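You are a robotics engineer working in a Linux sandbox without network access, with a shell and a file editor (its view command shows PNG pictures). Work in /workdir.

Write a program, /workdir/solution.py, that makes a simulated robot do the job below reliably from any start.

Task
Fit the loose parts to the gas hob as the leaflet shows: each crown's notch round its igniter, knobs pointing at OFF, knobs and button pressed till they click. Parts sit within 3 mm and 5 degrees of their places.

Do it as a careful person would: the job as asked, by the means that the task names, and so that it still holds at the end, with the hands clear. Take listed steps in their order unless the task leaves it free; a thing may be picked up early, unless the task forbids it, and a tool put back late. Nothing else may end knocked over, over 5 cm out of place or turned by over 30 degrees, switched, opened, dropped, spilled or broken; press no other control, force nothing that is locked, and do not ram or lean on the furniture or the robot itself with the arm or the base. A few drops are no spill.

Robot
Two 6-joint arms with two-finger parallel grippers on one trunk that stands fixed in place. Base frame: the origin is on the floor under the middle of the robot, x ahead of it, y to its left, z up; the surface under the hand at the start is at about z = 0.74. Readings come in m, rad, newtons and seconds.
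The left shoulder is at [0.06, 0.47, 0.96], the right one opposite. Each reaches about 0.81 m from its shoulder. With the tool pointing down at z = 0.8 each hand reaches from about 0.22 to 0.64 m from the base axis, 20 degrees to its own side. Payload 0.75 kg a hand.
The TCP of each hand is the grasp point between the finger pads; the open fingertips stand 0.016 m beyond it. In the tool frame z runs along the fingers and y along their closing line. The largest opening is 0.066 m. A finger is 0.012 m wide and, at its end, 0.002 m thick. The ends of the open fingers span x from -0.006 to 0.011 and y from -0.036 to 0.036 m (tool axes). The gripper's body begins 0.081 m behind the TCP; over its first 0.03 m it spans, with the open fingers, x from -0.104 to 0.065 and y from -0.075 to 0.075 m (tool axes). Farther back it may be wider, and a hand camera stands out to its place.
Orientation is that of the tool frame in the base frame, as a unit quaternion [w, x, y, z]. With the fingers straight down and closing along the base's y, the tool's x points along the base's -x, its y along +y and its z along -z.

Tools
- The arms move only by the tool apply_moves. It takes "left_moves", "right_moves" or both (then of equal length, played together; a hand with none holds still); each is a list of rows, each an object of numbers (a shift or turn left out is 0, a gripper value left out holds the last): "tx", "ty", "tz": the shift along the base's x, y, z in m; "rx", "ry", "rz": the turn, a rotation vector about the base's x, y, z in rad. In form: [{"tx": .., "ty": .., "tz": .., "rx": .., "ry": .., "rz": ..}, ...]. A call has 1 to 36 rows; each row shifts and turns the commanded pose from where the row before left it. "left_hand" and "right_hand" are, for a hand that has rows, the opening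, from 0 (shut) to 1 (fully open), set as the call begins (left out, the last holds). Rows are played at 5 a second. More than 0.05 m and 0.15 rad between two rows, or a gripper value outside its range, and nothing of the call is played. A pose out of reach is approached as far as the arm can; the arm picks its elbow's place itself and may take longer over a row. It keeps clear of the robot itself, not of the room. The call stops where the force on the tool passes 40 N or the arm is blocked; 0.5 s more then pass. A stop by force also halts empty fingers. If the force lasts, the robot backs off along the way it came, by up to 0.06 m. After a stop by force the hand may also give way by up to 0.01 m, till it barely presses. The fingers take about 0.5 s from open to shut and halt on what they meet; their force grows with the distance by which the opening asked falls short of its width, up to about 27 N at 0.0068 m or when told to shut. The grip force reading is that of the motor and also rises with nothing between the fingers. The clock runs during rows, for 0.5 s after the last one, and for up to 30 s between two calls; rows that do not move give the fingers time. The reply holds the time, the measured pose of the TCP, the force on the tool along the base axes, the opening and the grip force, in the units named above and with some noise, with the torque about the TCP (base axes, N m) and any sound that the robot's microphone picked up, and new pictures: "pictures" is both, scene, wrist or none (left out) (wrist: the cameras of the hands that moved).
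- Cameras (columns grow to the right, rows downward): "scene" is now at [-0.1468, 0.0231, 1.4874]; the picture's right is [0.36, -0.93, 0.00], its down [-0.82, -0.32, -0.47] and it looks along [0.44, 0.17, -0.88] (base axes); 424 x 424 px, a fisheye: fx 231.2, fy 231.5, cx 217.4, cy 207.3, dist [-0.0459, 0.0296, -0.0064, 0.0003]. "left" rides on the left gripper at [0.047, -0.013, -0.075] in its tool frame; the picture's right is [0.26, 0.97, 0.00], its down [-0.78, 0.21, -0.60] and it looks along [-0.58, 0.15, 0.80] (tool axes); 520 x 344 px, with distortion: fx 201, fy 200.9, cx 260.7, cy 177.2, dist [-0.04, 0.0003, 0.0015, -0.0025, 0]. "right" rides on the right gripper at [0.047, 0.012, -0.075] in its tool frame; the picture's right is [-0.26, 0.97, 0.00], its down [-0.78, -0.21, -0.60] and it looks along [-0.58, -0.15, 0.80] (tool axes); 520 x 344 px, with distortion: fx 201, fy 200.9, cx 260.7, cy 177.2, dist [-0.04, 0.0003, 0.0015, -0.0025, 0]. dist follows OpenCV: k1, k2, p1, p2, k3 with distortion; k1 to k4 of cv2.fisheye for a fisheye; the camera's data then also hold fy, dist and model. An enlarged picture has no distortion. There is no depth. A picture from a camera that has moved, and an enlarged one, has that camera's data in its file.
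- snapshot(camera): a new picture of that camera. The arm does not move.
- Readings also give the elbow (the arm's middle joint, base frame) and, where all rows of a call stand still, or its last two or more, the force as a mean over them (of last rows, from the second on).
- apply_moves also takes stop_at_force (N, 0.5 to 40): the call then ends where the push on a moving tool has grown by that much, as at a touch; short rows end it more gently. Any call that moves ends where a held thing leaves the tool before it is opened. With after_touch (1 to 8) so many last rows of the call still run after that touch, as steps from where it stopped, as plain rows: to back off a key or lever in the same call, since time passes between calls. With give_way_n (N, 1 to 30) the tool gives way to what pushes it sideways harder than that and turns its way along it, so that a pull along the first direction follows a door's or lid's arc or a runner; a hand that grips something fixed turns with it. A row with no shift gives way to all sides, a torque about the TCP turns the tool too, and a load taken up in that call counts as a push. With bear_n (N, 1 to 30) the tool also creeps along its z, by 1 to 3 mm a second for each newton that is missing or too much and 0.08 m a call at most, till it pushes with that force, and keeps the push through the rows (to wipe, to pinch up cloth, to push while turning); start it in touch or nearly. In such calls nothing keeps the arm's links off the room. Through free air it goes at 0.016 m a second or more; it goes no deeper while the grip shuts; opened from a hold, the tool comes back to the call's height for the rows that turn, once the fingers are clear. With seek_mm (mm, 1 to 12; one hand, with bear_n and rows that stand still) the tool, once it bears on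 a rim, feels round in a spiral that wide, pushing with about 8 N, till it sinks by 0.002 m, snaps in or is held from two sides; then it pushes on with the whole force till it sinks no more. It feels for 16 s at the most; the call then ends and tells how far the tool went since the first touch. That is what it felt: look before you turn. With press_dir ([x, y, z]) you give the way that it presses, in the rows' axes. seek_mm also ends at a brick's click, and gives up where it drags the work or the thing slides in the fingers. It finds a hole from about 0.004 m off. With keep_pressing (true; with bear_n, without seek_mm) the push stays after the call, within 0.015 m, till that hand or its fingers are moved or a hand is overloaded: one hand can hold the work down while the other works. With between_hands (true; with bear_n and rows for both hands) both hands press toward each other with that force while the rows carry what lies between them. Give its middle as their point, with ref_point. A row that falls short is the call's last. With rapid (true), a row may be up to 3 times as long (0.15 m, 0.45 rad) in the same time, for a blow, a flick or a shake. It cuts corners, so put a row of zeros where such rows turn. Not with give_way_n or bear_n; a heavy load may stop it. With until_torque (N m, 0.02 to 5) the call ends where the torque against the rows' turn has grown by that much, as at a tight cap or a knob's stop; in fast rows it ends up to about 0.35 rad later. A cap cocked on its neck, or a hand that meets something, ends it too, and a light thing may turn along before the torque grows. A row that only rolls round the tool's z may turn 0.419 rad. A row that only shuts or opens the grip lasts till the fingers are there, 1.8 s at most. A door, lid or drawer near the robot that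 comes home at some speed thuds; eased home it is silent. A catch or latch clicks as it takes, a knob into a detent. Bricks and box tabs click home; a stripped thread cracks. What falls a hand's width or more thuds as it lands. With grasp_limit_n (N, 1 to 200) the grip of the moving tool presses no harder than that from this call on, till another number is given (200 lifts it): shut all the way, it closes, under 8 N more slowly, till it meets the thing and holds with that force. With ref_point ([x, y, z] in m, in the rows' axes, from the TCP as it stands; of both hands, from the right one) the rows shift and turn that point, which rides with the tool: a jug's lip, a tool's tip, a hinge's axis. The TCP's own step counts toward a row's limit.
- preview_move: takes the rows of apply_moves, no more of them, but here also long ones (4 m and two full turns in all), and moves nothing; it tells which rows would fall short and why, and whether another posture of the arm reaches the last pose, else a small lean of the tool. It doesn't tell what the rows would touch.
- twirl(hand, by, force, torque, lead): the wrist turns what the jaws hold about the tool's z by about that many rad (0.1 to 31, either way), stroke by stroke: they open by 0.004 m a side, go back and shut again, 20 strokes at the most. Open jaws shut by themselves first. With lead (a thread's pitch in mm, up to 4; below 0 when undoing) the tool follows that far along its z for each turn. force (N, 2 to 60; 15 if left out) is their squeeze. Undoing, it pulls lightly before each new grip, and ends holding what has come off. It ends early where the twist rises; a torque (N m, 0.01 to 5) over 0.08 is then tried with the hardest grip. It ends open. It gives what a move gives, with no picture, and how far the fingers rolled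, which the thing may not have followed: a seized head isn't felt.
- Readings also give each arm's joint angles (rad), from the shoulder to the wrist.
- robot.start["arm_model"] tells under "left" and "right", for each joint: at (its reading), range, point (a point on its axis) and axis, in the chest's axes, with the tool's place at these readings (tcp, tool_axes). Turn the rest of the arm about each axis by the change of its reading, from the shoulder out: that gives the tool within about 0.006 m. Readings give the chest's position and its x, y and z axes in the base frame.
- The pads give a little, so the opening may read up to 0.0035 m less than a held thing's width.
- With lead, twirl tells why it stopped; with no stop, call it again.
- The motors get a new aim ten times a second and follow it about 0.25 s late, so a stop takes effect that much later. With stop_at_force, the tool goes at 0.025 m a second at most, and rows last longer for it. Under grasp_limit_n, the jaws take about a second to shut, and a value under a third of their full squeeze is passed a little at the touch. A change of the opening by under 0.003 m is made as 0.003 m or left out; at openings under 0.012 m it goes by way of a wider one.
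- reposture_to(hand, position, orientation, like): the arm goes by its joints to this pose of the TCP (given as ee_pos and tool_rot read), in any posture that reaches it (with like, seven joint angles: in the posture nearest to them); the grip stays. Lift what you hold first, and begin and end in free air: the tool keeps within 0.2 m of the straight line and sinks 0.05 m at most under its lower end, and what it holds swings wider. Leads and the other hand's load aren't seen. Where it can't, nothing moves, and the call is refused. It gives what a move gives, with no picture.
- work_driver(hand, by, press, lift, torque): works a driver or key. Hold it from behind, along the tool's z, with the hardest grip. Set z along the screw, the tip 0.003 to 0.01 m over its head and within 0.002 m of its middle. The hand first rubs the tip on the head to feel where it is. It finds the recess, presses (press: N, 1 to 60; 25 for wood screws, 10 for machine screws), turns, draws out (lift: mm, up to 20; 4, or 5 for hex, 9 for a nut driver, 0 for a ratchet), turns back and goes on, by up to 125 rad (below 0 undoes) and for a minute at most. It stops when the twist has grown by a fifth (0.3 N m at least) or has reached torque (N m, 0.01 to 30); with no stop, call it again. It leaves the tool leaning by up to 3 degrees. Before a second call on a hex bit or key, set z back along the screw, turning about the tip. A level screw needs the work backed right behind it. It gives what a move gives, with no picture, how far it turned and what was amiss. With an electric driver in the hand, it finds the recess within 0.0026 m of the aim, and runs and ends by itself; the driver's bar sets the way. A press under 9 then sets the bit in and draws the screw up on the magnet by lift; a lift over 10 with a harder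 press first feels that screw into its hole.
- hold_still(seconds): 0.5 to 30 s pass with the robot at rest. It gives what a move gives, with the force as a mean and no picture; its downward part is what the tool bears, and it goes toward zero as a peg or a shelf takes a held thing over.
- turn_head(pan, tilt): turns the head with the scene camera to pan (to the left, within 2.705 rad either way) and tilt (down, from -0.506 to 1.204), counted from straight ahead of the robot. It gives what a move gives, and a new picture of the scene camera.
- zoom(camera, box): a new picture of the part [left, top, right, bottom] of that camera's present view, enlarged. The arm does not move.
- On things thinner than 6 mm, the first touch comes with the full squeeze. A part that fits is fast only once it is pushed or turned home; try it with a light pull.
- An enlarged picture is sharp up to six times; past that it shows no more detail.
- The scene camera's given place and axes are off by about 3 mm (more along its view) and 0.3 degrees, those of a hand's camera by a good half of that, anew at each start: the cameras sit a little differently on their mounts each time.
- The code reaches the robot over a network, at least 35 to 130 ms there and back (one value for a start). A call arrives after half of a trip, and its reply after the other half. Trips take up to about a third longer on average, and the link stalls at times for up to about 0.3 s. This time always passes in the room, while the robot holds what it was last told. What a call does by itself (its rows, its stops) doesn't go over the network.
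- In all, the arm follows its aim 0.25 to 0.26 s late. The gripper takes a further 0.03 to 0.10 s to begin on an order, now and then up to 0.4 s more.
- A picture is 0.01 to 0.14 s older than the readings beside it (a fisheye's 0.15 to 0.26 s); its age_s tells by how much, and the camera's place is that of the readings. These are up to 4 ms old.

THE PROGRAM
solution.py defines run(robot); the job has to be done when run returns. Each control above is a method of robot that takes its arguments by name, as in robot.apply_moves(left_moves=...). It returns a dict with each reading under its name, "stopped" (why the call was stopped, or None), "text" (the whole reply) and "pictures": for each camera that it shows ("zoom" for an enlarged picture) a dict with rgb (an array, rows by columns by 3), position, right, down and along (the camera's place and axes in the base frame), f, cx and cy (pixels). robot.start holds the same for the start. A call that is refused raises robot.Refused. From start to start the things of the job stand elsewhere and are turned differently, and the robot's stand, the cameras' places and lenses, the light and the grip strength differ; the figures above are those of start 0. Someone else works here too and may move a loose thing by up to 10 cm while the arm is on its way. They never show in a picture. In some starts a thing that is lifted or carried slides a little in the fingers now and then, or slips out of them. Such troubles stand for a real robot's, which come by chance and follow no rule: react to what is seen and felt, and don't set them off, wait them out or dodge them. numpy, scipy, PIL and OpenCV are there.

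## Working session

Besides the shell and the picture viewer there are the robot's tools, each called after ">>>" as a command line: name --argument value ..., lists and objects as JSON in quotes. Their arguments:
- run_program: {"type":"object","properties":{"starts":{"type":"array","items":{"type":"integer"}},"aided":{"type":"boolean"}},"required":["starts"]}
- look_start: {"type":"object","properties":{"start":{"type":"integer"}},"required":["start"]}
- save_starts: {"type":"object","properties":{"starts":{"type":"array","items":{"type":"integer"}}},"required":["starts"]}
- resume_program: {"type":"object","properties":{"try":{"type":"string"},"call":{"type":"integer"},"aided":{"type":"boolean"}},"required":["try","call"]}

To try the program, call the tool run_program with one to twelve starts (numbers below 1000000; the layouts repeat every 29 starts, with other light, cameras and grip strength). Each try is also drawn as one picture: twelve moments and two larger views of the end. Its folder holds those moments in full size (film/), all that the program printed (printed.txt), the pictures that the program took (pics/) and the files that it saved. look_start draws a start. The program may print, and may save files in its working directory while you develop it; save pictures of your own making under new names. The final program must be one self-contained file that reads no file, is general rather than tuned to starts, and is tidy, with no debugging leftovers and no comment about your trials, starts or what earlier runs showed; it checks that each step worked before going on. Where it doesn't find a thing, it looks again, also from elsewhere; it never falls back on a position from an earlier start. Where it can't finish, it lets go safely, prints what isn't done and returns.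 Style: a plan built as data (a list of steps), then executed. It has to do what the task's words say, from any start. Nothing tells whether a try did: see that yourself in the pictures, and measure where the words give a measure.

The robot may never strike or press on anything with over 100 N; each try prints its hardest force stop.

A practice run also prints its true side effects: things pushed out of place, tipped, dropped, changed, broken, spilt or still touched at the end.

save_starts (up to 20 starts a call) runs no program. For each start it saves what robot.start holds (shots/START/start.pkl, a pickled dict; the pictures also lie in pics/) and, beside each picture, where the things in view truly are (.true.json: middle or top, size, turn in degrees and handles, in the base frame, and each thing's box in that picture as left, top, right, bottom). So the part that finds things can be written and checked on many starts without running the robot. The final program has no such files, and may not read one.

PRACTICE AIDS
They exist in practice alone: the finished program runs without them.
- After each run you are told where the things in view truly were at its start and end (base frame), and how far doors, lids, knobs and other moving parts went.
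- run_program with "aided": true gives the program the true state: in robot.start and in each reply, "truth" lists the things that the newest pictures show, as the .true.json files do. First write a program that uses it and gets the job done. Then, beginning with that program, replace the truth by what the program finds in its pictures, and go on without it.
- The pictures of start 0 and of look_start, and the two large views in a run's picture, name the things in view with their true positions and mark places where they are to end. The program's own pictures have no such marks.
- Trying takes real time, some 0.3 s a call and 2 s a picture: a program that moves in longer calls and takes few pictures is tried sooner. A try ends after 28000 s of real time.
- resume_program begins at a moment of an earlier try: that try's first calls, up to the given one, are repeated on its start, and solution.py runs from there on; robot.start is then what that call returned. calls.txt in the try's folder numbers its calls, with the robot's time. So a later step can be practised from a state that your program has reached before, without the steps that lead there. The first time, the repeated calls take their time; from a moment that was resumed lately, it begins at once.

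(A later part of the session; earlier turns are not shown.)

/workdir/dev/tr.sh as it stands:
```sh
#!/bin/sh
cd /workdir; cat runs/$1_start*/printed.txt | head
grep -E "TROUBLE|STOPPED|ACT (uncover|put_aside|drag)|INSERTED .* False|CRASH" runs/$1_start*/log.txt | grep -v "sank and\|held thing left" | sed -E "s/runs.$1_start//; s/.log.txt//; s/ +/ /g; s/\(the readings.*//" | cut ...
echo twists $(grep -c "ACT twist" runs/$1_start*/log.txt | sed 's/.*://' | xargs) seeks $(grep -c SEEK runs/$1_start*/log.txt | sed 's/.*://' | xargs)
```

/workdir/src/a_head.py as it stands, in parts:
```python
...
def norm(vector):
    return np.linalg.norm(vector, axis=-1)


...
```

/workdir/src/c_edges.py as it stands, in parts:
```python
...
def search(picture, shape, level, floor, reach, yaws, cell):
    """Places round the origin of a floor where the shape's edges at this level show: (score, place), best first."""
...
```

>>> run_program --starts '[122,123,124,125,126,127,128,129,130,131,132,133]'

```text
start 122: the program ran to its end; ended at 1148 s after 829 calls; force stops 0; side effects: none; picture: runs/044_start122/film.png
truly, at the start (base frame, m): medium burner crown middle [0.67, 0.136, 0.751], turned -46.0 degrees; medium burner cap middle [0.587, -0.127, 0.746], turned 65.0 degrees; pan support middle [0.291, 0.744, 0.763], turned -94.0 degrees; medium burner crown middle [0.302, 0.067, 0.751], turned -2.0 degrees; medium burner cap middle [0.411, -0.053, 0.746], turned 10.0 degrees; pan support middle [0.541, 0.766, 0.763], turned -97.0 degrees; small burner crown middle [0.435, 0.073, 0.751], turned -152.0 degrees; small burner cap middle [0.234, -0.099, 0.746], turned 123.0 degrees; pan support middle [0.349, 0.915, 0.763], turned 174.0 degrees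; hob knob middle [0.409, -0.196, 0.752], turned 30.0 degrees; hob knob middle [0.263, -0.008, 0.752], turned -90.0 degrees; hob knob middle [0.564, 0.016, 0.752], turned 128.0 degrees; spark button cap middle [0.25, -0.16, 0.748], turned 23.0 degrees; gas hob middle [0.39, 0.4, 0.773], turned -90.0 degrees; gas hob leaflet middle [0.755, 0.425, 0.873], turned -90.0 degrees
truly, at the end (base frame, m): medium burner crown middle [0.478, 0.264, 0.798], turned -90.0 degrees; medium burner cap middle [0.478, 0.264, 0.81], turned 107.0 degrees; pan support middle [0.301, 0.46, 0.809], turned -180.0 degrees; medium burner crown middle [0.479, 0.545, 0.798], turned -90.0 degrees; medium burner cap middle [0.48, 0.546, 0.81], turned 145.0 degrees; pan support middle [0.478, 0.546, 0.809], turned -90.0 degrees; small burner crown middle [0.302, 0.46, 0.798], turned -89.0 degrees; small burner cap middle [0.302, 0.46, 0.81], turned 108.0 degrees; pan support middle [0.477, 0.265, 0.809], turned 90.0 degrees; hob knob middle [0.252, 0.26, 0.801], turned -90.0 degrees; hob knob middle [0.252, 0.315, 0.801], turned -91.0 degrees; hob knob middle [0.252, 0.205, 0.801], turned -91.0 degrees; spark button cap middle [0.335, 0.205, 0.797], turned -109.0 degrees; gas hob middle [0.39, 0.4, 0.773], turned -90.0 degrees

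start 123: the program ran to its end; ended at 1448 s after 945 calls; force stops 0; side effects: none; picture: runs/044_start123/film.png
truly, at the start (base frame, m): medium burner crown middle [0.612, -0.088, 0.751], turned 161.0 degrees; medium burner cap middle [0.487, -0.209, 0.746], turned 95.0 degrees; pan support middle [0.386, 0.594, 0.763], turned -92.0 degrees; medium burner crown middle [0.324, -0.083, 0.751], turned 105.0 degrees; medium burner cap middle [0.336, -0.265, 0.746], turned 77.0 degrees; pan support middle [0.651, 0.63, 0.763], turned -120.0 degrees; small burner crown middle [0.447, -0.061, 0.751], turned -87.0 degrees; small burner cap middle [0.542, -0.343, 0.746], turned -10.0 degrees; pan support middle [0.428, 0.803, 0.763], turned -8.0 degrees; hob knob middle [0.389, -0.18, 0.752], turned 157.0 degrees; hob knob middle [0.415, -0.255, 0.752], turned -120.0 degrees; hob knob middle [0.394, -0.383, 0.752], turned 36.0 degrees; spark button cap middle [0.593, -0.285, 0.748], turned -87.0 degrees; gas hob middle [0.49, 0.25, 0.773], turned -90.0 degrees
truly, at the end (base frame, m): medium burner crown middle [0.579, 0.115, 0.798], turned -90.0 degrees; medium burner cap middle [0.577, 0.396, 0.81], turned -160.0 degrees; pan support middle [0.402, 0.31, 0.809], turned -180.0 degrees; medium burner crown middle [0.578, 0.395, 0.798], turned -90.0 degrees; medium burner cap middle [0.579, 0.114, 0.81], turned 122.0 degrees; pan support middle [0.579, 0.114, 0.809], turned 180.0 degrees; small burner cap middle [0.402, 0.31, 0.81], turned 109.0 degrees; pan support middle [0.579, 0.395, 0.809], turned -90.0 degrees; hob knob middle [0.352, 0.165, 0.801], turned -90.0 degrees; hob knob middle [0.352, 0.055, 0.801], turned -90.0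 degrees; hob knob middle [0.352, 0.11, 0.801], turned -90.0 degrees; spark button cap middle [0.435, 0.055, 0.797], turned -86.0 degrees; gas hob middle [0.49, 0.25, 0.773], turned -90.0 degrees

start 124: the program ran to its end; ended at 1312 s after 931 calls; force stops 0; side effects: none; picture: runs/044_start124/film.png
truly, at the start (base frame, m): medium burner crown middle [0.577, -0.031, 0.751], turned -36.0 degrees; medium burner cap middle [0.482, -0.131, 0.746], turned 178.0 degrees; pan support middle [0.369, 0.687, 0.763], turned 162.0 degrees; medium burner crown middle [0.361, -0.073, 0.751], turned 23.0 degrees; medium burner cap middle [0.617, -0.133, 0.746], turned 100.0 degrees; pan support middle [0.604, 0.656, 0.763], turned -108.0 degrees; small burner crown middle [0.468, -0.013, 0.751], turned -50.0 degrees; small burner cap middle [0.347, -0.311, 0.746], turned -120.0 degrees; pan support middle [0.541, 0.898, 0.763], turned -142.0 degrees; hob knob middle [0.344, -0.195, 0.752], turned -23.0 degrees; hob knob middle [0.5, -0.233, 0.752], turned -139.0 degrees; hob knob middle [0.633, -0.298, 0.752], turned -21.0 degrees; spark button cap middle [0.281, -0.139, 0.748], turned 179.0 degrees; gas hob middle [0.49, 0.3, 0.773], turned -90.0 degrees
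truly, at the end (base frame, m): medium burner crown middle [0.577, 0.165, 0.798], turned -91.0 degrees; medium burner cap middle [0.578, 0.445, 0.81], turned -75.0 degrees; pan support middle [0.402, 0.359, 0.809], turned 90.0 degrees; medium burner crown middle [0.577, 0.445, 0.798], turned -90.0 degrees; medium burner cap middle [0.577, 0.166, 0.81], turned -135.0 degrees; pan support middle [0.579, 0.164, 0.809], turned -180.0 degrees; small burner crown middle [0.402, 0.359, 0.798], turned -90.0 degrees; small burner cap middle [0.402, 0.359, 0.81], turned -165.0 degrees; pan support middle [0.578, 0.445, 0.809], turned -180.0 degrees; hob knob middle [0.352, 0.16, 0.801], turned -91.0 degrees; hob knob middle [0.352, 0.215, 0.801], turned -90.0 degrees; hob knob middle [0.352, 0.105, 0.801], turned -91.0 degrees; spark button cap middle [0.435, 0.105, 0.797], turned -165.0 degrees; gas hob middle [0.49, 0.3, 0.773], turned -90.0 degrees

start 125: the program ran to its end; ended at 1231 s after 868 calls; force stops 0; side effects: none; picture: runs/044_start125/film.png
truly, at the start (base frame, m): medium burner crown middle [0.532, 0.031, 0.751], turned -5.0 degrees; medium burner cap middle [0.286, -0.206, 0.746], turned -32.0 degrees; pan support middle [0.348, 0.725, 0.763], turned -88.0 degrees; medium burner crown middle [0.299, 0.055, 0.751], turned 178.0 degrees; medium burner cap middle [0.549, -0.209, 0.746], turned 112.0 degrees; pan support middle [0.561, 0.704, 0.763], turned -84.0 degrees; small burner crown middle [0.43, 0.023, 0.751], turned -97.0 degrees; small burner cap middle [0.457, -0.066, 0.746], turned -170.0 degrees; pan support middle [0.483, 0.9, 0.763], turned -88.0 degrees; hob knob middle [0.267, -0.041, 0.752], turned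 -98.0 degrees; hob knob middle [0.326, -0.045, 0.752], turned 94.0 degrees; hob knob middle [0.396, -0.176, 0.752], turned -111.0 degrees; spark button cap middle [0.607, -0.071, 0.748], turned -56.0 degrees; gas hob middle [0.44, 0.35, 0.773], turned -90.0 degrees
truly, at the end (base frame, m): medium burner crown middle [0.527, 0.216, 0.798], turned -90.0 degrees; medium burner cap middle [0.528, 0.495, 0.81], turned -32.0 degrees; pan support middle [0.527, 0.216, 0.809], turned 180.0 degrees; medium burner crown middle [0.528, 0.495, 0.798], turned -90.0 degrees; medium burner cap middle [0.527, 0.216, 0.81], turned 170.0 degrees; pan support middle [0.353, 0.41, 0.809], turned 179.0 degrees; small burner crown middle [0.352, 0.41, 0.798], turned -92.0 degrees; small burner cap middle [0.351, 0.411, 0.81], turned -123.0 degrees; pan support middle [0.529, 0.496, 0.809], turned -90.0 degrees; hob knob middle [0.302, 0.21, 0.801], turned -91.0 degrees; hob knob middle [0.302, 0.265, 0.801], turned -90.0 degrees; hob knob middle [0.302, 0.155, 0.801], turned -91.0 degrees; spark button cap middle [0.385, 0.155, 0.797], turned 34.0 degrees; gas hob middle [0.44, 0.35, 0.773], turned -90.0 degrees

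start 126: the program ran to its end; ended at 1442 s after 942 calls; force stops 0; side effects: none; picture: runs/044_start126/film.png
truly, at the start (base frame, m): medium burner crown middle [0.556, -0.071, 0.751], turned -65.0 degrees; medium burner cap middle [0.67, -0.208, 0.746], turned -118.0 degrees; pan support middle [0.34, 0.617, 0.763], turned -107.0 degrees; medium burner crown middle [0.301, -0.087, 0.751], turned -86.0 degrees; medium burner cap middle [0.466, -0.256, 0.746], turned -96.0 degrees; pan support middle [0.686, 0.585, 0.763], turned -83.0 degrees; small burner crown middle [0.45, -0.082, 0.751], turned -167.0 degrees; small burner cap middle [0.652, -0.35, 0.746], turned -69.0 degrees; pan support middle [0.51, 0.814, 0.763], turned 1.0 degrees; hob knob middle [0.347, -0.339, 0.752], turned 102.0 degrees; hob knob middle [0.289, -0.178, 0.752], turned -147.0 degrees; hob knob middle [0.423, -0.173, 0.752], turned 78.0 degrees; spark button cap middle [0.24, -0.268, 0.748], turned -10.0 degrees; gas hob middle [0.44, 0.25, 0.773], turned -90.0 degrees
truly, at the end (base frame, m): medium burner crown middle [0.528, 0.116, 0.798], turned -90.0 degrees; medium burner cap middle [0.527, 0.115, 0.81], turned 56.0 degrees; pan support middle [0.351, 0.31, 0.809], turned 180.0 degrees; medium burner crown middle [0.529, 0.395, 0.798], turned -92.0 degrees; medium burner cap middle [0.53, 0.395, 0.81], turned 36.0 degrees; pan support middle [0.528, 0.396, 0.809], turned -90.0 degrees; small burner crown middle [0.351, 0.31, 0.798], turned -90.0 degrees; small burner cap middle [0.351, 0.311, 0.81], turned -20.0 degrees; pan support middle [0.527, 0.115, 0.809], turned -90.0 degrees; hob knob middle [0.302, 0.11, 0.801], turned -89.0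 degrees; hob knob middle [0.302, 0.055, 0.801], turned -90.0 degrees; hob knob middle [0.302, 0.165, 0.801], turned -90.0 degrees; spark button cap middle [0.385, 0.055, 0.797], turned -105.0 degrees; gas hob middle [0.44, 0.25, 0.773], turned -90.0 degrees

start 127: the program ran to its end; ended at 1465 s after 950 calls; force stops 3, the hardest at 40 N; side effects: none; picture: runs/044_start127/film.png
truly, at the start (base frame, m): medium burner crown middle [0.616, 0.102, 0.751], turned 174.0 degrees; medium burner cap middle [0.386, -0.2, 0.746], turned -30.0 degrees; pan support middle [0.362, 0.788, 0.763], turned -110.0 degrees; medium burner crown middle [0.309, 0.034, 0.751], turned -149.0 degrees; medium burner cap middle [0.572, -0.092, 0.746], turned 145.0 degrees; pan support middle [0.684, 0.854, 0.763], turned -159.0 degrees; small burner crown middle [0.423, 0.025, 0.751], turned -121.0 degrees; small burner cap middle [0.469, -0.066, 0.746], turned -129.0 degrees; pan support middle [0.379, 1.002, 0.763], turned 175.0 degrees; hob knob middle [0.285, -0.182, 0.752], turned 105.0 degrees; hob knob middle [0.28, -0.059, 0.752], turned -123.0 degrees; hob knob middle [0.566, -0.204, 0.752], turned 124.0 degrees; gas hob middle [0.44, 0.4, 0.773], turned -90.0 degrees
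truly, at the end (base frame, m): medium burner crown middle [0.527, 0.265, 0.798], turned -90.0 degrees; medium burner cap middle [0.528, 0.544, 0.81], turned 45.0 degrees; pan support middle [0.527, 0.266, 0.809], turned 180.0 degrees; medium burner crown middle [0.528, 0.545, 0.798], turned -90.0 degrees; medium burner cap middle [0.526, 0.265, 0.81], turned 178.0 degrees; pan support middle [0.529, 0.544, 0.809], turned 90.0 degrees; small burner crown middle [0.351, 0.46, 0.798], turned -91.0 degrees; small burner cap middle [0.351, 0.46, 0.81], turned -38.0 degrees; pan support middle [0.351, 0.46, 0.809], turned -90.0 degrees; hob knob middle [0.302, 0.26, 0.801], turned -89.0 degrees; hob knob middle [0.302, 0.315, 0.801], turned -91.0 degrees; hob knob middle [0.302, 0.205, 0.801], turned -90.0 degrees; spark button cap middle [0.385, 0.205, 0.797], turned -137.0 degrees; gas hob middle [0.44, 0.4, 0.773], turned -90.0 degrees

start 128: the program ran to its end; ended at 1174 s after 837 calls; force stops 0; side effects: none; picture: runs/044_start128/film.png
truly, at the start (base frame, m): medium burner crown middle [0.593, 0.088, 0.751], turned 134.0 degrees; medium burner cap middle [0.517, -0.207, 0.746], turned -65.0 degrees; pan support middle [0.322, 0.787, 0.763], turned -79.0 degrees; medium burner crown middle [0.29, 0.062, 0.751], turned -170.0 degrees; medium burner cap middle [0.566, -0.035, 0.746], turned 135.0 degrees; pan support middle [0.545, 0.788, 0.763], turned -78.0 degrees; small burner crown middle [0.426, 0.036, 0.751], turned 137.0 degrees; small burner cap middle [0.286, -0.034, 0.746], turned -107.0 degrees; pan support middle [0.489, 0.985, 0.763], turned 154.0 degrees; hob knob middle [0.379, -0.068, 0.752], turned -8.0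 degrees; hob knob middle [0.32, -0.143, 0.752], turned -12.0 degrees; hob knob middle [0.483, -0.06, 0.752], turned 74.0 degrees; spark button cap middle [0.39, -0.14, 0.748], turned -60.0 degrees; gas hob middle [0.44, 0.4, 0.773], turned -90.0 degrees
truly, at the end (base frame, m): medium burner crown middle [0.527, 0.266, 0.798], turned -90.0 degrees; medium burner cap middle [0.529, 0.545, 0.81], turned -109.0 degrees; pan support middle [0.529, 0.264, 0.809], turned -180.0 degrees; medium burner crown middle [0.528, 0.545, 0.798], turned -90.0 degrees; medium burner cap middle [0.528, 0.266, 0.81], turned 109.0 degrees; pan support middle [0.353, 0.459, 0.809], turned -180.0 degrees; small burner crown middle [0.351, 0.46, 0.798], turned -90.0 degrees; small burner cap middle [0.352, 0.461, 0.81], turned 177.0 degrees; pan support middle [0.529, 0.546, 0.809], turned 90.0 degrees; hob knob middle [0.302, 0.315, 0.801], turned -90.0 degrees; hob knob middle [0.302, 0.26, 0.801], turned -90.0 degrees; hob knob middle [0.302, 0.205, 0.801], turned -89.0 degrees; spark button cap middle [0.385, 0.205, 0.797], turned 16.0 degrees; gas hob middle [0.44, 0.4, 0.773], turned -90.0 degrees

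start 129: the program ran to its end; ended at 1433 s after 950 calls; force stops 5, the hardest at 54 N; side effects: none; picture: runs/044_start129/film.png
truly, at the start (base frame, m): medium burner crown middle [0.563, -0.024, 0.751], turned 177.0 degrees; medium burner cap middle [0.684, -0.155, 0.746], turned -39.0 degrees; pan support middle [0.38, 0.657, 0.763], turned -84.0 degrees; medium burner crown middle [0.35, -0.017, 0.751], turned -134.0 degrees; medium burner cap middle [0.447, -0.315, 0.746], turned -58.0 degrees; pan support middle [0.57, 0.643, 0.763], turned -78.0 degrees; small burner crown middle [0.468, -0.007, 0.751], turned -103.0 degrees; small burner cap middle [0.359, -0.128, 0.746], turned -14.0 degrees; pan support middle [0.44, 0.853, 0.763], turned -137.0 degrees; hob knob middle [0.308, -0.205, 0.752], turned -171.0 degrees; hob knob middle [0.427, -0.207, 0.752], turned 39.0 degrees; hob knob middle [0.511, -0.176, 0.752], turned -145.0 degrees; spark button cap middle [0.481, -0.117, 0.748], turned -44.0 degrees; gas hob middle [0.49, 0.3, 0.773], turned -90.0 degrees
truly, at the end (base frame, m): medium burner crown middle [0.579, 0.164, 0.798], turned -90.0 degrees; medium burner cap middle [0.578, 0.164, 0.81], turned -39.0 degrees; pan support middle [0.402, 0.36, 0.809], turned -180.0 degrees; medium burner crown middle [0.577, 0.445, 0.798], turned -90.0 degrees; medium burner cap middle [0.578, 0.445, 0.81], turned -57.0 degrees; pan support middle [0.578, 0.444, 0.809], turned -180.0 degrees; small burner crown middle [0.402, 0.36, 0.798], turned -89.0 degrees; small burner cap middle [0.401, 0.36, 0.81], turned 108.0 degrees; pan support middle [0.578, 0.164, 0.809], turned 90.0 degrees; hob knob middle [0.352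, 0.105, 0.801], turned -90.0 degrees; hob knob middle [0.352, 0.215, 0.801], turned -90.0 degrees; hob knob middle [0.352, 0.16, 0.801], turned -90.0 degrees; spark button cap middle [0.435, 0.105, 0.797], turned -18.0 degrees; gas hob middle [0.49, 0.3, 0.773], turned -90.0 degrees

start 130: the program ran to its end; ended at 1301 s after 933 calls; force stops 0; side effects: none; picture: runs/044_start130/film.png
truly, at the start (base frame, m): medium burner crown middle [0.586, -0.029, 0.751], turned -94.0 degrees; medium burner cap middle [0.385, -0.114, 0.746], turned -87.0 degrees; pan support middle [0.359, 0.735, 0.763], turned 95.0 degrees; medium burner crown middle [0.288, -0.02, 0.751], turned -116.0 degrees; medium burner cap middle [0.689, -0.219, 0.746], turned -20.0 degrees; pan support middle [0.583, 0.654, 0.763], turned 76.0 degrees; small burner crown middle [0.486, -0.068, 0.751], turned -60.0 degrees; small burner cap middle [0.588, -0.297, 0.746], turned -174.0 degrees; pan support middle [0.555, 0.872, 0.763], turned -86.0 degrees; hob knob middle [0.288, -0.137, 0.752], turned 11.0 degrees; hob knob middle [0.434, -0.325, 0.752], turned 107.0 degrees; hob knob middle [0.416, -0.227, 0.752], turned -64.0 degrees; spark button cap middle [0.334, -0.285, 0.748], turned -128.0 degrees; gas hob middle [0.44, 0.3, 0.773], turned -90.0 degrees
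truly, at the end (base frame, m): medium burner crown middle [0.528, 0.165, 0.798], turned -90.0 degrees; medium burner cap middle [0.528, 0.446, 0.81], turned 168.0 degrees; pan support middle [0.351, 0.36, 0.809], turned 0.0 degrees; medium burner crown middle [0.528, 0.446, 0.798], turned -90.0 degrees; medium burner cap middle [0.529, 0.165, 0.81], turned 101.0 degrees; pan support middle [0.528, 0.165, 0.809], turned 0.0 degrees; small burner crown middle [0.352, 0.36, 0.798], turned -90.0 degrees; small burner cap middle [0.353, 0.36, 0.81], turned -25.0 degrees; pan support middle [0.529, 0.446, 0.809], turned -90.0 degrees; hob knob middle [0.302, 0.16, 0.801], turned -90.0 degrees; hob knob middle [0.302, 0.105, 0.801], turned -90.0 degrees; hob knob middle [0.302, 0.215, 0.801], turned -91.0 degrees; spark button cap middle [0.385, 0.105, 0.797], turned -82.0 degrees; gas hob middle [0.44, 0.3, 0.773], turned -90.0 degrees

start 131: the program ran to its end; ended at 1498 s after 995 calls; force stops 0; side effects: none; picture: runs/044_start131/film.png
truly, at the start (base frame, m): medium burner crown middle [0.567, -0.052, 0.751], turned -105.0 degrees; medium burner cap middle [0.473, -0.186, 0.746], turned -91.0 degrees; pan support middle [0.401, 0.627, 0.763], turned -90.0 degrees; medium burner crown middle [0.336, -0.087, 0.751], turned 65.0 degrees; medium burner cap middle [0.674, -0.147, 0.746], turned 180.0 degrees; pan support middle [0.615, 0.604, 0.763], turned -84.0 degrees; small burner crown middle [0.448, -0.084, 0.751], turned -130.0 degrees; small burner cap middle [0.565, -0.161, 0.746], turned -86.0 degrees; pan support middle [0.633, 0.816, 0.763], turned 4.0 degrees; hob knob middle [0.322, -0.184, 0.752], turned -151.0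 degrees; hob knob middle [0.345, -0.262, 0.752], turned -165.0 degrees; hob knob middle [0.629, -0.262, 0.752], turned -108.0 degrees; spark button cap middle [0.461, -0.343, 0.748], turned 8.0 degrees; gas hob middle [0.49, 0.25, 0.773], turned -90.0 degrees
truly, at the end (base frame, m): medium burner crown middle [0.58, 0.115, 0.798], turned -91.0 degrees; medium burner cap middle [0.578, 0.396, 0.81], turned -16.0 degrees; pan support middle [0.403, 0.311, 0.809], turned -180.0 degrees; medium burner crown middle [0.578, 0.395, 0.798], turned -91.0 degrees; medium burner cap middle [0.58, 0.114, 0.81], turned -105.0 degrees; pan support middle [0.579, 0.114, 0.809], turned 180.0 degrees; small burner crown middle [0.403, 0.31, 0.798], turned -91.0 degrees; small burner cap middle [0.404, 0.31, 0.81], turned 109.0 degrees; pan support middle [0.58, 0.395, 0.809], turned 0.0 degrees; hob knob middle [0.353, 0.165, 0.801], turned -89.0 degrees; hob knob middle [0.353, 0.11, 0.801], turned -90.0 degrees; hob knob middle [0.353, 0.055, 0.801], turned -89.0 degrees; spark button cap middle [0.436, 0.055, 0.797], turned 83.0 degrees

start 132: the program ran to its end; ended at 1282 s after 882 calls; force stops 0; side effects: none; picture: runs/044_start132/film.png
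truly, at the start (base frame, m): medium burner crown middle [0.562, 0.047, 0.751], turned 17.0 degrees; medium burner cap middle [0.412, -0.084, 0.746], turned -100.0 degrees; pan support middle [0.322, 0.691, 0.763], turned -84.0 degrees; medium burner crown middle [0.288, 0.012, 0.751], turned -177.0 degrees; medium burner cap middle [0.542, -0.155, 0.746], turned 172.0 degrees; pan support middle [0.601, 0.74, 0.763], turned -161.0 degrees; small burner crown middle [0.507, -0.053, 0.751], turned 91.0 degrees; small burner cap middle [0.415, 0.022, 0.746], turned 150.0 degrees; pan support middle [0.467, 0.941, 0.763], turned -80.0 degrees; hob knob middle [0.281, -0.107, 0.752], turned -10.0 degrees; hob knob middle [0.376, -0.162, 0.752], turned -81.0 degrees; hob knob middle [0.519, -0.242, 0.752], turned 178.0 degrees; spark button cap middle [0.31, -0.231, 0.748], turned 157.0 degrees; gas hob middle [0.44, 0.35, 0.773], turned -90.0 degrees
truly, at the end (base frame, m): medium burner crown middle [0.528, 0.215, 0.798], turned -90.0 degrees; medium burner cap middle [0.528, 0.494, 0.81], turned 23.0 degrees; pan support middle [0.528, 0.215, 0.809], turned 180.0 degrees; medium burner crown middle [0.528, 0.494, 0.798], turned -89.0 degrees; medium burner cap middle [0.528, 0.214, 0.81], turned -53.0 degrees; pan support middle [0.352, 0.41, 0.809], turned -90.0 degrees; small burner crown middle [0.353, 0.41, 0.798], turned -90.0 degrees; small burner cap middle [0.353, 0.41, 0.81], turned 30.0 degrees; pan support middle [0.529, 0.494, 0.809], turned -180.0 degrees; hob knob middle [0.302, 0.265, 0.801], turned -90.0 degrees; hob knob middle [0.302, 0.21, 0.801], turned -91.0 degrees; hob knob middle [0.302, 0.155, 0.801], turned -90.0 degrees; spark button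 cap middle [0.385, 0.155, 0.797], turned 7.0 degrees; gas hob middle [0.44, 0.35, 0.773], turned -90.0 degrees

start 133: the program ran to its end; ended at 1199 s after 841 calls; force stops 0; side effects: none; picture: runs/044_start133/film.png
truly, at the start (base frame, m): medium burner crown middle [0.57, 0.029, 0.751], turned 36.0 degrees; medium burner cap middle [0.535, -0.212, 0.746], turned 51.0 degrees; pan support middle [0.28, 0.705, 0.763], turned -80.0 degrees; medium burner crown middle [0.345, 0.0, 0.751], turned -103.0 degrees; medium burner cap middle [0.558, -0.088, 0.746], turned 120.0 degrees; pan support middle [0.525, 0.714, 0.763], turned -92.0 degrees; small burner crown middle [0.439, 0.015, 0.751], turned -177.0 degrees; small burner cap middle [0.34, -0.288, 0.746], turned 59.0 degrees; pan support middle [0.452, 0.908, 0.763], turned 138.0 degrees; hob knob middle [0.302, -0.219, 0.752], turned -87.0 degrees; hob knob middle [0.391, -0.086, 0.752], turned -8.0 degrees; hob knob middle [0.315, -0.137, 0.752], turned -155.0 degrees; gas hob middle [0.39, 0.35, 0.773], turned -90.0 degrees; gas hob leaflet middle [0.746, 0.263, 0.873], turned -92.0 degrees
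truly, at the end (base frame, m): medium burner crown middle [0.477, 0.216, 0.798], turned -90.0 degrees; medium burner cap middle [0.476, 0.495, 0.81], turned 172.0 degrees; pan support middle [0.302, 0.411, 0.809], turned 180.0 degrees; medium burner crown middle [0.477, 0.495, 0.798], turned -91.0 degrees; medium burner cap middle [0.477, 0.216, 0.81], turned 166.0 degrees; pan support middle [0.478, 0.216, 0.809], turned -180.0 degrees; small burner crown middle [0.303, 0.41, 0.798], turned -90.0 degrees; small burner cap middle [0.302, 0.41, 0.81], turned 15.0 degrees; pan support middle [0.477, 0.495, 0.809], turned -180.0 degrees; hob knob middle [0.252, 0.155, 0.801], turned -91.0 degrees; hob knob middle [0.252, 0.265, 0.801], turned -89.0 degrees; hob knob middle [0.252, 0.21, 0.801], turned -90.0 degrees; spark button cap middle [0.335, 0.155, 0.797], turned -130.0 degrees; gas hob middle [0.39, 0.35, 0.773], turned -90.0 degrees
```

```bash
cd /workdir; sh dev/tr.sh 044; cat > dev/pushstat.py <<'E'
import glob,re,sys,numpy as np, collections
rows=[]
for f in sorted(sum((glob.glob('runs/%s_start*/log.txt'%p) for p in sys.argv[1:]),[])):
    L=open(f).read().split('\n'); seq=[];kind=None
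    for l in L:
        if 'LEG' in l: kind=l
        m=re.search(r'push (\d+) \[([^\]]*)\] \[([^\]]*)\]',l)
        if m: seq.append((int(l.split()[0]),int(m[1]),np.array(m[2].split(),float),np.array(m[3].split(),float)))
        elif seq and ('line' in l): rows.append((f,kind,seq)); seq=[]
print(len(rows)); print(collections.Counter((('knob' if 'knob' in k else 'button'),s[-1][1]) for f,k,s in rows))
mx=[np.linalg.norm(np.cumsum([x[2][:2] for x in s],0),axis=1).max() for f,k,s in rows]
print(np.percentile(mx,[50,75,90,95,100]).round(1))
for (f,k,s),m in zip(rows,mx):
    if m>4.0 or s[-1][1]>=30:
        print(f[5:17], k.split('LEG')[1][:18], k.split('tilt')[1][:60])
        for x in s: print('     ',*x)
E
python3 dev/pushstat.py 044; python3 dev/pushstat.py 035 036 037 039 | head -3
```

```text
122: 244 TROUBLE the small cap has slid too far in the fingers
122: 245 ACT put_aside
123: 703 TROUBLE the knob isn't where it was
125: 154 TROUBLE the part slipped out of the fingers
125: 155 TROUBLE the medium crown isn't where it was
125: 171 TROUBLE the medium crown lies otherwise than planned for
125: 396 TROUBLE the part slipped out of the fingers
125: 397 TROUBLE the medium cap isn't where it was
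127: 85 TROUBLE the part slipped out of the fingers
127: 86 TROUBLE the medium crown isn't where it was
127: 412 TROUBLE the medium cap isn't where it was
127: 560 STOPPED apply_moves stopped in row 4 (left hand): the force on the tool passed its limit at 40 N 
127: 561 STOPPED apply_moves stopped in row 5 (left hand): the force on the tool passed its limit at 40 N 
127: 562 STOPPED apply_moves stopped in row 6 (left hand): the force on the tool passed its limit at 40 N 
127: 562 TROUBLE the left arm didn't get through
127: 563 ACT put_aside
128: 38 TROUBLE the medium crown isn't where it was
129: 191 TROUBLE the medium cap isn't where it was
129: 526 STOPPED apply_moves stopped in row 1 (right hand): the force on the tool passed its limit at 52 N 
129: 529 TROUBLE the fingers missed the knob
129: 541 STOPPED apply_moves stopped in row 1 (right hand): the force on the tool passed its limit at 54 N 
129: 544 TROUBLE the fingers missed the knob
129: 733 STOPPED apply_moves stopped in row 1 (right hand): the force on the tool passed its limit at 40 N 
129: 736 TROUBLE the fingers missed the knob
129: 747 STOPPED apply_moves stopped in row 1 (right hand): the force on the tool passed its limit at 51 N 
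129: 750 TROUBLE the fingers missed the knob
129: 760 STOPPED apply_moves stopped in row 2 (right hand): the force on the tool passed its limit at 46 N 
132: 84 TROUBLE the small crown isn't where it was
twists 1 2 0 0 2 1 0 0 1 0 0 0 seeks 0 1 0 2 2 0 1 2 1 3 0 1
44
Counter({('knob', 15): 22, ('button', 10): 6, ('knob', 10): 6, ('knob', 20): 5, ('button', 15): 4, ('button', 20): 1})
[0.7 0.9 0.9 1.1 1.6]
194
Counter({('knob', 15): 82, ('knob', 20): 40, ('button', 10): 24, ('knob', 10): 20, ('button', 15): 20, ('button', 20): 5, ('knob', 25): 1, ('button', 35): 1, ('button', 25): 1})
[ 0.9  2.1  4.7  6.3 10.2]
```

```bash
cd /workdir; cat dev/lg.sh; sh dev/lg.sh 044_start127 535 580 "fit " 190; echo; sh dev/lg.sh 044_start129 510 562 "fit " 190
```

```text
#!/bin/sh
# lg.sh RUN from to [grep -v pattern]
awk -v a=$2 -v b=$3 '$1>=a && $1<=b' /workdir/runs/$1/log.txt | grep -Ev "${4:-^$}" | sed -E 's/ +/ /g' | cut -c1-${5:-175}
 535 HELD pan support slid [0.0 0.0 0.2 -0.0 -0.0 -0.1] at [-88.6 58.5 833.5] yaw 135.3 tilt 0.2
 535 settle True [-0.1 -0.8 -2.3 -0.0 0.2 0.3] F [10. -2. -6.] n 0
 536 steer [-0.3 -0.2 1.4] dz -16.4 F [ 1. -1. 1.]
 537 steer [-2.3 0.5 -2.2] dz -3.5 F [2. 0. 3.]
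 538 steer [-0.6 0.3 -0.4] dz -3.5 F [ 3. -1. 5.]
 540 HELD pan support slid [0.4 -0.4 -0.2 0.6 0.5 0.1] at [-89.4 59.6 808.9] yaw 135.1 tilt 0.2
 540 INSERTED front pan support True [-1.3 -0.5 -2.1 -0.2 -0.2 0.1]
 541 line [0.2 0.1 -0.3 -0.1 -0.2 -0.1] F [ 3. 0. 10.] n 1
 542 grip 18.0 -> 17.6 [0.4 -0.2 -0.0 0.0 -0.0 0.1]
 543 line [-3.8 1.0 -3.4 0.5 0.3 0.1] F [-0. 0. -8.] n 1
 544 cross left [0.344 0.475 0.956] miss [2.9 -0.5 2.2 0.6 -0.1 0.1]
 546 MEASURE pan support True True at [-90.1 60.1 812.0] yaw 135.0 tilt 0.1
 546 CHECK front pan support ok [-1.4 1.6 1.0 0.1 0.0] 
 546 END front pan support True 1163s
 546 STEP rear left pan support
 546 LEG left pan support from [240.2 454.9 -45.5 0.0 0.0 -23.7] to [-65.5 -340.0 -45.5 -0.0 -0.0 -90.0] relay cost 8.7 tilt 47 q [-0.35 1.12 0.82 -0.86 0.78 1.35]
 547 cross left [0.65 0.769 0.841] miss [-3.8 -1.2 -9.7 0.0 1.0 0.1]
 548 MEASURE pan support True True at [242.2 452.1 763.0] yaw -23.5 tilt 0.0
 552 settle True [1.1 -1.0 1.7 0.3 -0.4 -0.3] F [18. 6. -7.] n 4
 553 MEASURE pan support True True at [242.6 452.3 763.0] yaw -23.5 tilt 0.0
 554 settle True [-0.1 2.0 3.2 -0.0 -0.1 0.1] F [-20. -6. 4.] n 1
 555 steer [0.2 0.9 0.6] dz -8.2 F [-17. -6. 4.]
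 556 steer [-0.1 0.1 -0.4] dz 0.0 F [21. 7. -8.]
 557 steer [-0.4 0.0 1.3] dz -13.7 F [-14. -4. 5.]
 558 grip 0.0 -> 5.5 [-0.2 -0.0 -1.1 0.2 0.3 -0.1]
 559 line [-2.9 -1.3 -18.5 -0.9 1.5 0.3] F [ 2. 0. -11.] n 1
 560 STOPPED apply_moves stopped in row 4 (left hand): the force on the tool passed its limit at 40 N (the readings are from after the stop); the commanded pose is now the measured one
 561 STOPPED apply_moves stopped in row 5 (left hand): the force on the tool passed its limit at 40 N (the readings are from after the stop); the commanded pose is now the measured one
 562 STOPPED apply_moves stopped in row 6 (left hand): the force on the tool passed its limit at 40 N (the readings are from after the stop); the commanded pose is now the measured one
 562 TROUBLE the left arm didn't get through
 563 grip 0.0 -> 5.5 [-1.6 3.6 -0.3 -0.0 -0.1 0.3]
 563 ACT put_aside
 564 line [-0.0 -0.1 -10.0 0.1 0.7 0.3] F [ 2. 2. -10.] n 1
 565 cross left [0.571 0.773 0.852] miss [4.5 -1.1 12.9 0.2 -1.2 -0.5]
 568 settle True [-1.1 0.4 -2.3 -0.2 0.6 0.1] F [-14. -5. -0.] n 3
 569 steer [-1.5 0.4 0.1] dz -3.5 F [-13. -5. 1.]
 570 steer [3.3 1.4 1.8] dz -3.5 F [-4. -1. 2.]
 571 steer [2.1 0.1 0.4] dz -3.5 F [-7. -2. -1.]
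 572 steer [-3.5 0.1 -2.4] dz -2.8 F [-8. -3. 0.]
 573 line [0.5 -0.0 -0.2 -0.0 0.1 -0.1] F [ 2. 0. -0.] n 1
 574 grip 18.0 -> 17.6 [0.0 0.5 0.4 0.2 -0.0 -0.1]
 575 line [3.1 0.6 0.9 -0.1 -0.2 -0.2] F [ 2. 0. -7.] n 1
 576 cross left [0.531 0.807 0.9 ] miss [-0.2 4.6 4.7 -1.0 3.4 1.7]
 577 MEASURE pan support True True at [137.6 425.4 763.0] yaw -23.6 tilt 0.0
 577 LEG left pan support from [137.6 425.4 -45.5 0.0 0.0 -23.8] to [88.0 145.0 2.5 -0.0 -0.0 -135.2] final cost 1.3 tilt 16 q [-0.52 0.94 0.98 -0.19 1.01 0.75]
 578 cross left [0.568 0.787 0.855] miss [1.3 -3.1 0.2 -2.8 1.7 -0.3]
 579 MEASURE pan support True True at [138.9 425.5 763.0] yaw -23.7 tilt 0.0

 510 cross left [0.27 0.47 1.08] miss [2.0 -3.5 13.6 -0.0 -1.9 -0.0]
 511 cross right [ 0.453 -0.228 0.83 ] miss [-5.9 -0.9 -4.4 -0.6 0.3 0.5]
 512 MEASURE knob True True at [-68.7 -512.4 752.0] yaw 128.7 tilt 0.0
 512 LEG right knob from [-68.7 -512.4 -45.5 0.0 0.0 128.9] to [-182.0 -300.0 -45.5 -0.0 -0.0 -120.0] relay cost 2.1 tilt 8 q [ 0.67 0.65 1.69 -0.19 0.78 1.37]
 513 cross right [ 0.425 -0.205 0.825] miss [2.6 1.5 -1.3 -0.8 0.2 0.4]
 514 MEASURE knob True True at [-67.0 -514.1 752.0] yaw 129.0 tilt 0.0
 515 settle True [0.0 -0.2 0.1 0.1 -0.0 -0.0] F [1. 1. 4.] n 1
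 516 MEASURE knob True True at [-67.3 -514.2 752.0] yaw 128.9 tilt 0.0
 517 settle True [-0.6 -0.6 1.7 0.1 0.1 0.2] F [1. 1. 4.] n 1
 518 steer [0.1 -0.7 -0.8] dz -6.7 F [1. 0. 4.]
 519 steer [-0.6 -0.2 -1.0] dz 0.0 F [-3. -2. 3.]
 520 steer [-0.8 -0.2 -0.4] dz 0.0 F [-5. -4. 3.]
 521 steer [0.6 1.3 -1.0] dz 0.2 F [2. 2. 2.]
 522 steer [0.2 -0.5 -0.9] dz 1.0 F [ 4. 3. -6.]
 523 steer [-0.3 -0.8 3.4] dz -20.1 F [-1. -0. 8.]
 524 steer [0.2 -0.4 3.4] dz -3.4 F [-1. -0. 18.]
 525 steer [0.2 -0.3 3.4] dz -3.4 F [-9. -7. 24.]
 526 STOPPED apply_moves stopped in row 1 (right hand): the force on the tool passed its limit at 52 N (the readings are from after the stop); the commanded pose is now the measured one
 526 grip 0.0 -> 43.3 [-0.6 -2.3 -0.0 -0.3 0.2 0.2]
 527 line [-0.1 -0.3 -0.0 -0.1 0.0 -0.1] F [-1. -2. 0.] n 1
 528 grip 56.0 -> 56.3 [-0.3 0.2 -0.1 0.0 0.1 -0.0]
 529 line [-2.3 -1.7 -4.9 -0.6 0.6 0.3] F [ 0. 1. -8.] n 1
 529 TROUBLE the fingers missed the knob
 529 LEG right knob from [-67.3 -514.2 -45.5 0.0 0.0 129.1] to [-182.0 -300.0 -45.5 0.0 0.0 60.0] relay cost 2.1 tilt 8 q [ 0.55 0.66 1.68 0.2 0.81 -1.65]
 530 cross right [ 0.432 -0.214 0.825] miss [0.2 1.9 1.8 -0.9 2.8 -0.2]
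 531 MEASURE knob True True at [-68.6 -509.1 752.0] yaw 131.9 tilt 0.0
 534 settle True [-1.0 0.7 -1.3 -0.0 0.3 -0.2] F [ 6. 3. -5.] n 3
 535 MEASURE knob True True at [-68.8 -509.1 752.0] yaw 132.0 tilt 0.0
 536 settle True [-0.5 0.9 1.9 0.1 -0.1 0.0] F [2. 1. 4.] n 1
 537 steer [-0.2 0.2 0.5] dz -6.9 F [1. 0. 4.]
 538 steer [-0.6 -1.1 3.1] dz -23.5 F [-6. -4. 15.]
 539 steer [-0.2 -1.0 3.1] dz -3.1 F [-8. -8. 22.]
 540 steer [0.1 -1.0 3.1] dz -3.1 F [-13. -10. 28.]
 541 STOPPED apply_moves stopped in row 1 (right hand): the force on the tool passed its limit at 54 N (the readings are from after the stop); the commanded pose is now the measured one
 541 grip 0.0 -> 50.2 [-2.0 -0.9 0.2 -0.2 0.4 -0.6]
 542 line [0.6 0.8 -0.1 0.2 -0.1 0.1] F [1. 1. 0.] n 1
 543 grip 56.0 -> 54.6 [0.0 0.0 0.0 0.0 0.0 0.0]
 544 line [-0.9 -0.1 -3.7 -0.1 0.3 -0.2] F [ 3. 2. -7.] n 1
 544 TROUBLE the fingers missed the knob
 544 LEG right knob from [-68.8 -509.1 -45.5 0.0 0.0 132.1] to [-182.0 -300.0 -45.5 0.0 0.0 135.0] relay cost 2.3 tilt 8 q [ 0.61 0.62 1.77 0.03 0.63 -0.22]
 545 cross right [ 0.425 -0.208 0.825] miss [2.5 -0.1 1.0 -1.5 -0.0 0.2]
 546 MEASURE knob True True at [-61.7 -514.6 752.0] yaw 126.5 tilt 0.0
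 548 settle True [0.5 1.5 -0.9 0.3 -0.2 -0.6] F [-4. -3. 3.] n 2
 549 MEASURE knob True True at [-61.7 -515.2 752.0] yaw 126.6 tilt 0.0
 550 settle True [0.5 1.2 1.6 0.2 -0.3 0.0] F [1. 1. 5.] n 1
 551 steer [-0.7 -0.9 -1.1] dz -6.6 F [-1. 0. 3.]
 552 steer [-1.2 -1.6 -1.9] dz 0.0 F [-5. -4. 4.]
 553 steer [0.8 1.2 -0.7] dz 1.0 F [ 5. 3. -5.]
 554 steer [-0.4 -0.9 -0.7] dz 0.7 F [ 3. 1. -7.]
 555 steer [0.1 0.5 -0.4] dz 0.7 F [ 5. 4. -5.]
 556 steer [1.0 0.7 3.4] dz -20.6 F [-2. -1. 8.]
 557 steer [1.1 0.7 3.3] dz -3.4 F [-5. -4. 14.]
 558 steer [1.2 0.7 3.3] dz -3.3 F [-7. -5. 15.]
 559 grip 0.0 -> 32.8 [-2.5 3.8 -0.2 0.2 0.2 0.1]
 560 line [-0.5 -4.1 -9.3 -0.5 0.8 -0.4] F [ 0. 2. -8.] n 1
 561 cross right [0.317 0.007 0.8 ] miss [1.9 -3.4 -0.8 -0.1 -0.1 0.1]
 562 HELD knob slid [1.0 -2.8 -0.1 -0.3 0.0 -0.1] at [-177.3 -306.0 788.1] yaw 135.1 tilt 0.1
```

```bash
cd /workdir; grep "HOB" runs/044_start129/log.txt | cut -c1-400; sh dev/lg.sh 044_start129 715 775 "fit " 190; sed -n 1,200p src/g_parts.py | grep -n "class PushFit" ; grep -n "KNOB =\|BUTTON =\|^PAD\|^TIP" -A3 src/*.py | cut -c1-160
```

```text
  35  HOB [0.4956 0.3049 0.7855] 0.18 None leaflet [266.6 42.7 -45.5 0.0 0.0 2.3] [(array([ 0.014, -0.   , -0.002, -0.053, -0.007, -0.021,  0.003,  0.002, -0.001]), np.float64(0.95)), (array([ 0.013,  0.002,  0.004, -0.004, -0.023,  0.084,  0.003, -0.001,  0.006]), np.float64(0.71))]
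 715 push 15 [0.1 -0.0 0.0 -0.1 -0.1 0.3] [-6. 5. 18.]
 716 TEXT heard: snap
 716 push 20 [-0.1 0.2 -1.0 -0.0 0.3 -0.0] [ 6. -6. 30.]
 717 line [-1.8 0.5 -4.0 0.3 0.3 -0.1] F [ 1. -1. -7.] n 1
 718 cross left [0.363 0.178 0.882] miss [2.4 -0.9 2.2 0.6 -0.7 0.1]
 720 MEASURE knob True True at [-137.8 -139.8 799.8] yaw -0.3 tilt 0.1
 720 CHECK middle knob ok [0.2 0.2 -1.0 0.1 -0.3] 
 720 END middle knob True 1513s
 720 STEP right knob
 721 cross left [0.27 0.47 1.08] miss [2.5 -2.6 8.5 -1.0 -0.5 0.2]
 722 cross right [ 0.345 -0.198 0.829] miss [-0.9 -0.7 -4.7 -0.6 0.6 -0.1]
 723 MEASURE knob True True at [-184.5 -509.7 752.0] yaw -80.9 tilt 0.0
 723 LEG right knob from [-184.5 -509.7 -45.5 0.0 0.0 -80.7] to [-182.0 -320.0 -45.5 0.0 0.0 -15.0] relay cost 2.1 tilt 0 q [0.8 0.49 2.03 0. 0.63 0.3 ]
 724 cross right [ 0.316 -0.204 0.825] miss [1.1 -0.7 -3.2 -0.6 0.6 0.1]
 725 MEASURE knob True True at [-182.8 -509.3 752.0] yaw -81.2 tilt 0.0
 726 settle True [-1.1 -1.5 0.9 0.0 0.0 0.3] F [1. 1. 4.] n 1
 727 MEASURE knob True True at [-182.7 -509.6 752.0] yaw -81.3 tilt 0.0
 728 settle True [-0.2 0.1 -0.4 0.2 -0.2 -0.1] F [-3. -3. 4.] n 1
 729 steer [-0.3 -0.2 0.4] dz -4.6 F [-4. -4. 4.]
 730 steer [0.3 0.3 2.7] dz -23.4 F [-5. -5. 12.]
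 731 steer [0.5 0.4 2.7] dz -2.7 F [-8. -8. 21.]
 732 steer [0.6 0.4 2.6] dz -2.7 F [-12. -12. 27.]
 733 STOPPED apply_moves stopped in row 1 (right hand): the force on the tool passed its limit at 40 N (the readings are from after the stop); the commanded pose is now the measured one
 733 grip 0.0 -> 50.8 [-1.0 3.4 0.4 0.3 -0.3 0.1]
 734 line [-0.1 -0.1 0.0 0.0 0.0 0.0] F [2. 4. 1.] n 1
 735 grip 56.0 -> 55.4 [-0.2 0.2 -0.0 0.1 0.1 0.4]
 736 line [-0.5 -2.7 -4.8 -0.6 0.7 -0.1] F [-0. 0. -8.] n 1
 736 TROUBLE the fingers missed the knob
 736 LEG right knob from [-182.7 -509.6 -45.5 0.0 0.0 -81.1] to [-182.0 -300.0 -45.5 0.0 0.0 60.0] relay cost 2.2 tilt 8 q [ 0.85 0.52 1.97 -0.16 0.76 2.32]
 737 cross right [ 0.314 -0.201 0.825] miss [3.1 -0.8 2.2 -2.2 0.0 0.0]
 738 MEASURE knob True True at [-190.0 -512.3 752.0] yaw -80.8 tilt 0.0
 740 settle True [-0.5 0.0 -0.7 0.1 -0.1 0.3] F [1. 1. 3.] n 2
 741 MEASURE knob True True at [-189.8 -512.1 752.0] yaw -80.9 tilt 0.0
 742 settle True [-0.9 -0.9 -0.3 0.1 0.2 0.0] F [-3. -3. 4.] n 1
 743 steer [-0.4 -0.3 -0.8] dz -4.7 F [-5. -5. 4.]
 744 steer [1.0 0.4 3.2] dz -22.2 F [-2. -2. 14.]
 745 steer [1.3 0.7 3.2] dz -3.2 F [-2. -3. 23.]
 746 steer [1.4 0.7 3.2] dz -3.2 F [-8. -8. 29.]
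 747 STOPPED apply_moves stopped in row 1 (right hand): the force on the tool passed its limit at 51 N (the readings are from after the stop); the commanded pose is now the measured one
 747 grip 0.0 -> 46.2 [-1.7 0.3 0.2 -0.4 0.2 0.4]
 748 line [-0.1 0.0 0.1 0.0 0.0 -0.0] F [-2. -3. 1.] n 1
 749 grip 56.0 -> 56.3 [-0.1 -0.0 -0.2 0.2 0.0 -0.0]
 750 line [-1.4 -1.2 -2.8 -0.3 0.2 -0.3] F [ 1. 1. -7.] n 1
 750 TROUBLE the fingers missed the knob
 750 LEG right knob from [-189.8 -512.1 -45.5 0.0 0.0 -80.7] to [-182.0 -300.0 -45.5 -0.0 -0.0 -135.0] relay cost 2.2 tilt 8 q [ 0.74 0.47 2.08 0.25 0.62 -1.79]
 751 cross right [ 0.31 -0.211 0.825] miss [-1.7 1.9 1.9 -1.8 1.2 0.3]
 752 MEASURE knob True True at [-191.1 -503.8 752.0] yaw -80.1 tilt 0.0
 755 settle True [-0.6 -0.9 -2.6 -0.1 0.1 -0.4] F [ 8. 7. -6.] n 3
 756 MEASURE knob True True at [-190.9 -503.7 752.0] yaw -80.1 tilt 0.0
 756 settle True [-0.9 -0.8 3.1 -0.1 0.1 -0.4] F [ 8. 7. -6.] n 0
 757 steer [-0.3 -0.5 2.7] dz -8.1 F [-0. -1. 4.]
 758 steer [0.5 -0.1 3.7] dz -25.7 F [-3. -5. 21.]
 759 steer [1.0 0.0 3.7] dz -3.7 F [-1. -5. 31.]
 760 STOPPED apply_moves stopped in row 2 (right hand): the force on the tool passed its limit at 46 N (the readings are from after the stop); the commanded pose is now the measured one
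 760 steer [0.7 -0.2 3.8] dz -3.7 F [0. 0. 6.]
 761 grip 0.0 -> 33.6 [-0.1 -0.2 -0.0 -0.1 0.0 0.3]
 762 line [-1.1 -1.0 -4.5 -0.3 0.2 0.0] F [ 0. 0. -8.] n 1
 763 cross right [0.315 0.006 0.801] miss [0.4 -0.3 -2.5 -1.4 -0.5 -0.0]
 764 HELD knob slid [2.2 -3.4 -0.7 0.7 -0.3 2.0] at [-177.8 -302.2 787.6] yaw -137.3 tilt 1.5
 767 settle True [-0.2 0.4 -1.1 -0.1 0.3 -0.4] F [ 0. 1. -7.] n 3
 768 steer [0.4 0.1 2.4] dz -3.5 F [ -6. -11. 2.]
 769 steer [0.7 0.2 1.2] dz -3.5 F [-4. -5. 4.]
 770 steer [1.3 1.0 1.7] dz -3.5 F [-1. -4. 4.]
 771 steer [-0.7 -0.3 -1.9] dz -3.5 F [ -7. -11. 2.]
 772 line [-0.1 -0.0 -0.1 -0.1 0.1 0.2] F [2. 4. 0.] n 1
 773 grip 48.0 -> 47.7 [0.0 -0.0 -0.1 0.2 -0.0 0.1]
 774 line [0.7 0.8 -0.4 0.0 0.0 -0.3] F [ 1. 2. -6.] n 1
 774 LEG left knob from [-182.0 -300.0 -45.5 -0.0 -0.0 -135.0] to [-138.0 -195.0 3.3 0.0 0.0 0.2] final cost 0.3 tilt 0 q [ 1.07 0.87 1.22 0.05 1.06 -2.04]
 775 cross right [ 0.27 -0.47 1.08] miss [3.1 7.9 12.0 -0.6 -0.8 0.1]
src/d_gripper.py:5:PAD = mm(3.5, 0, 8)       # the point between the finger pads that is put on a part's hold
src/d_gripper.py:6:TIP = mm(3.8, 0, 15.4)    # the middle of the shut fingers' end
src/d_gripper.py-7-TILTS = np.array([-30, -20, -10, 0, 8, 16, 24, 32, 40, 47]) * DEG
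src/d_gripper.py-8-# Corners of one finger in the tool frame, with y counted from its tip's inner face.
src/d_gripper.py:9:TIP_FRONT = np.array([8.6, -0.1, 15.4]) * MM
src/d_gripper.py:10:TIP_BACK = np.array([-1.0, -0.1, 15.4]) * MM
src/d_gripper.py:11:TIP_OUTER = np.array([8.6, 2.3, 15.4]) * MM
src/d_gripper.py-12-SPINE = np.array([14.5, 15.0, -14.0]) * MM
src/d_gripper.py-13-HEEL = np.array([-18.6, 4.7, -34.0]) * MM
src/d_gripper.py-14-FINGER_BLOCKS = [
--
src/g_parts.py:363:SUPPORT, KNOB, BUTTON = Support(), Knob(), Button()
src/g_parts.py-364-CAP_RISE = 15 * MM        # from a crown's foot to that of its cap
src/g_parts.py-365-
src/g_parts.py-366-
```

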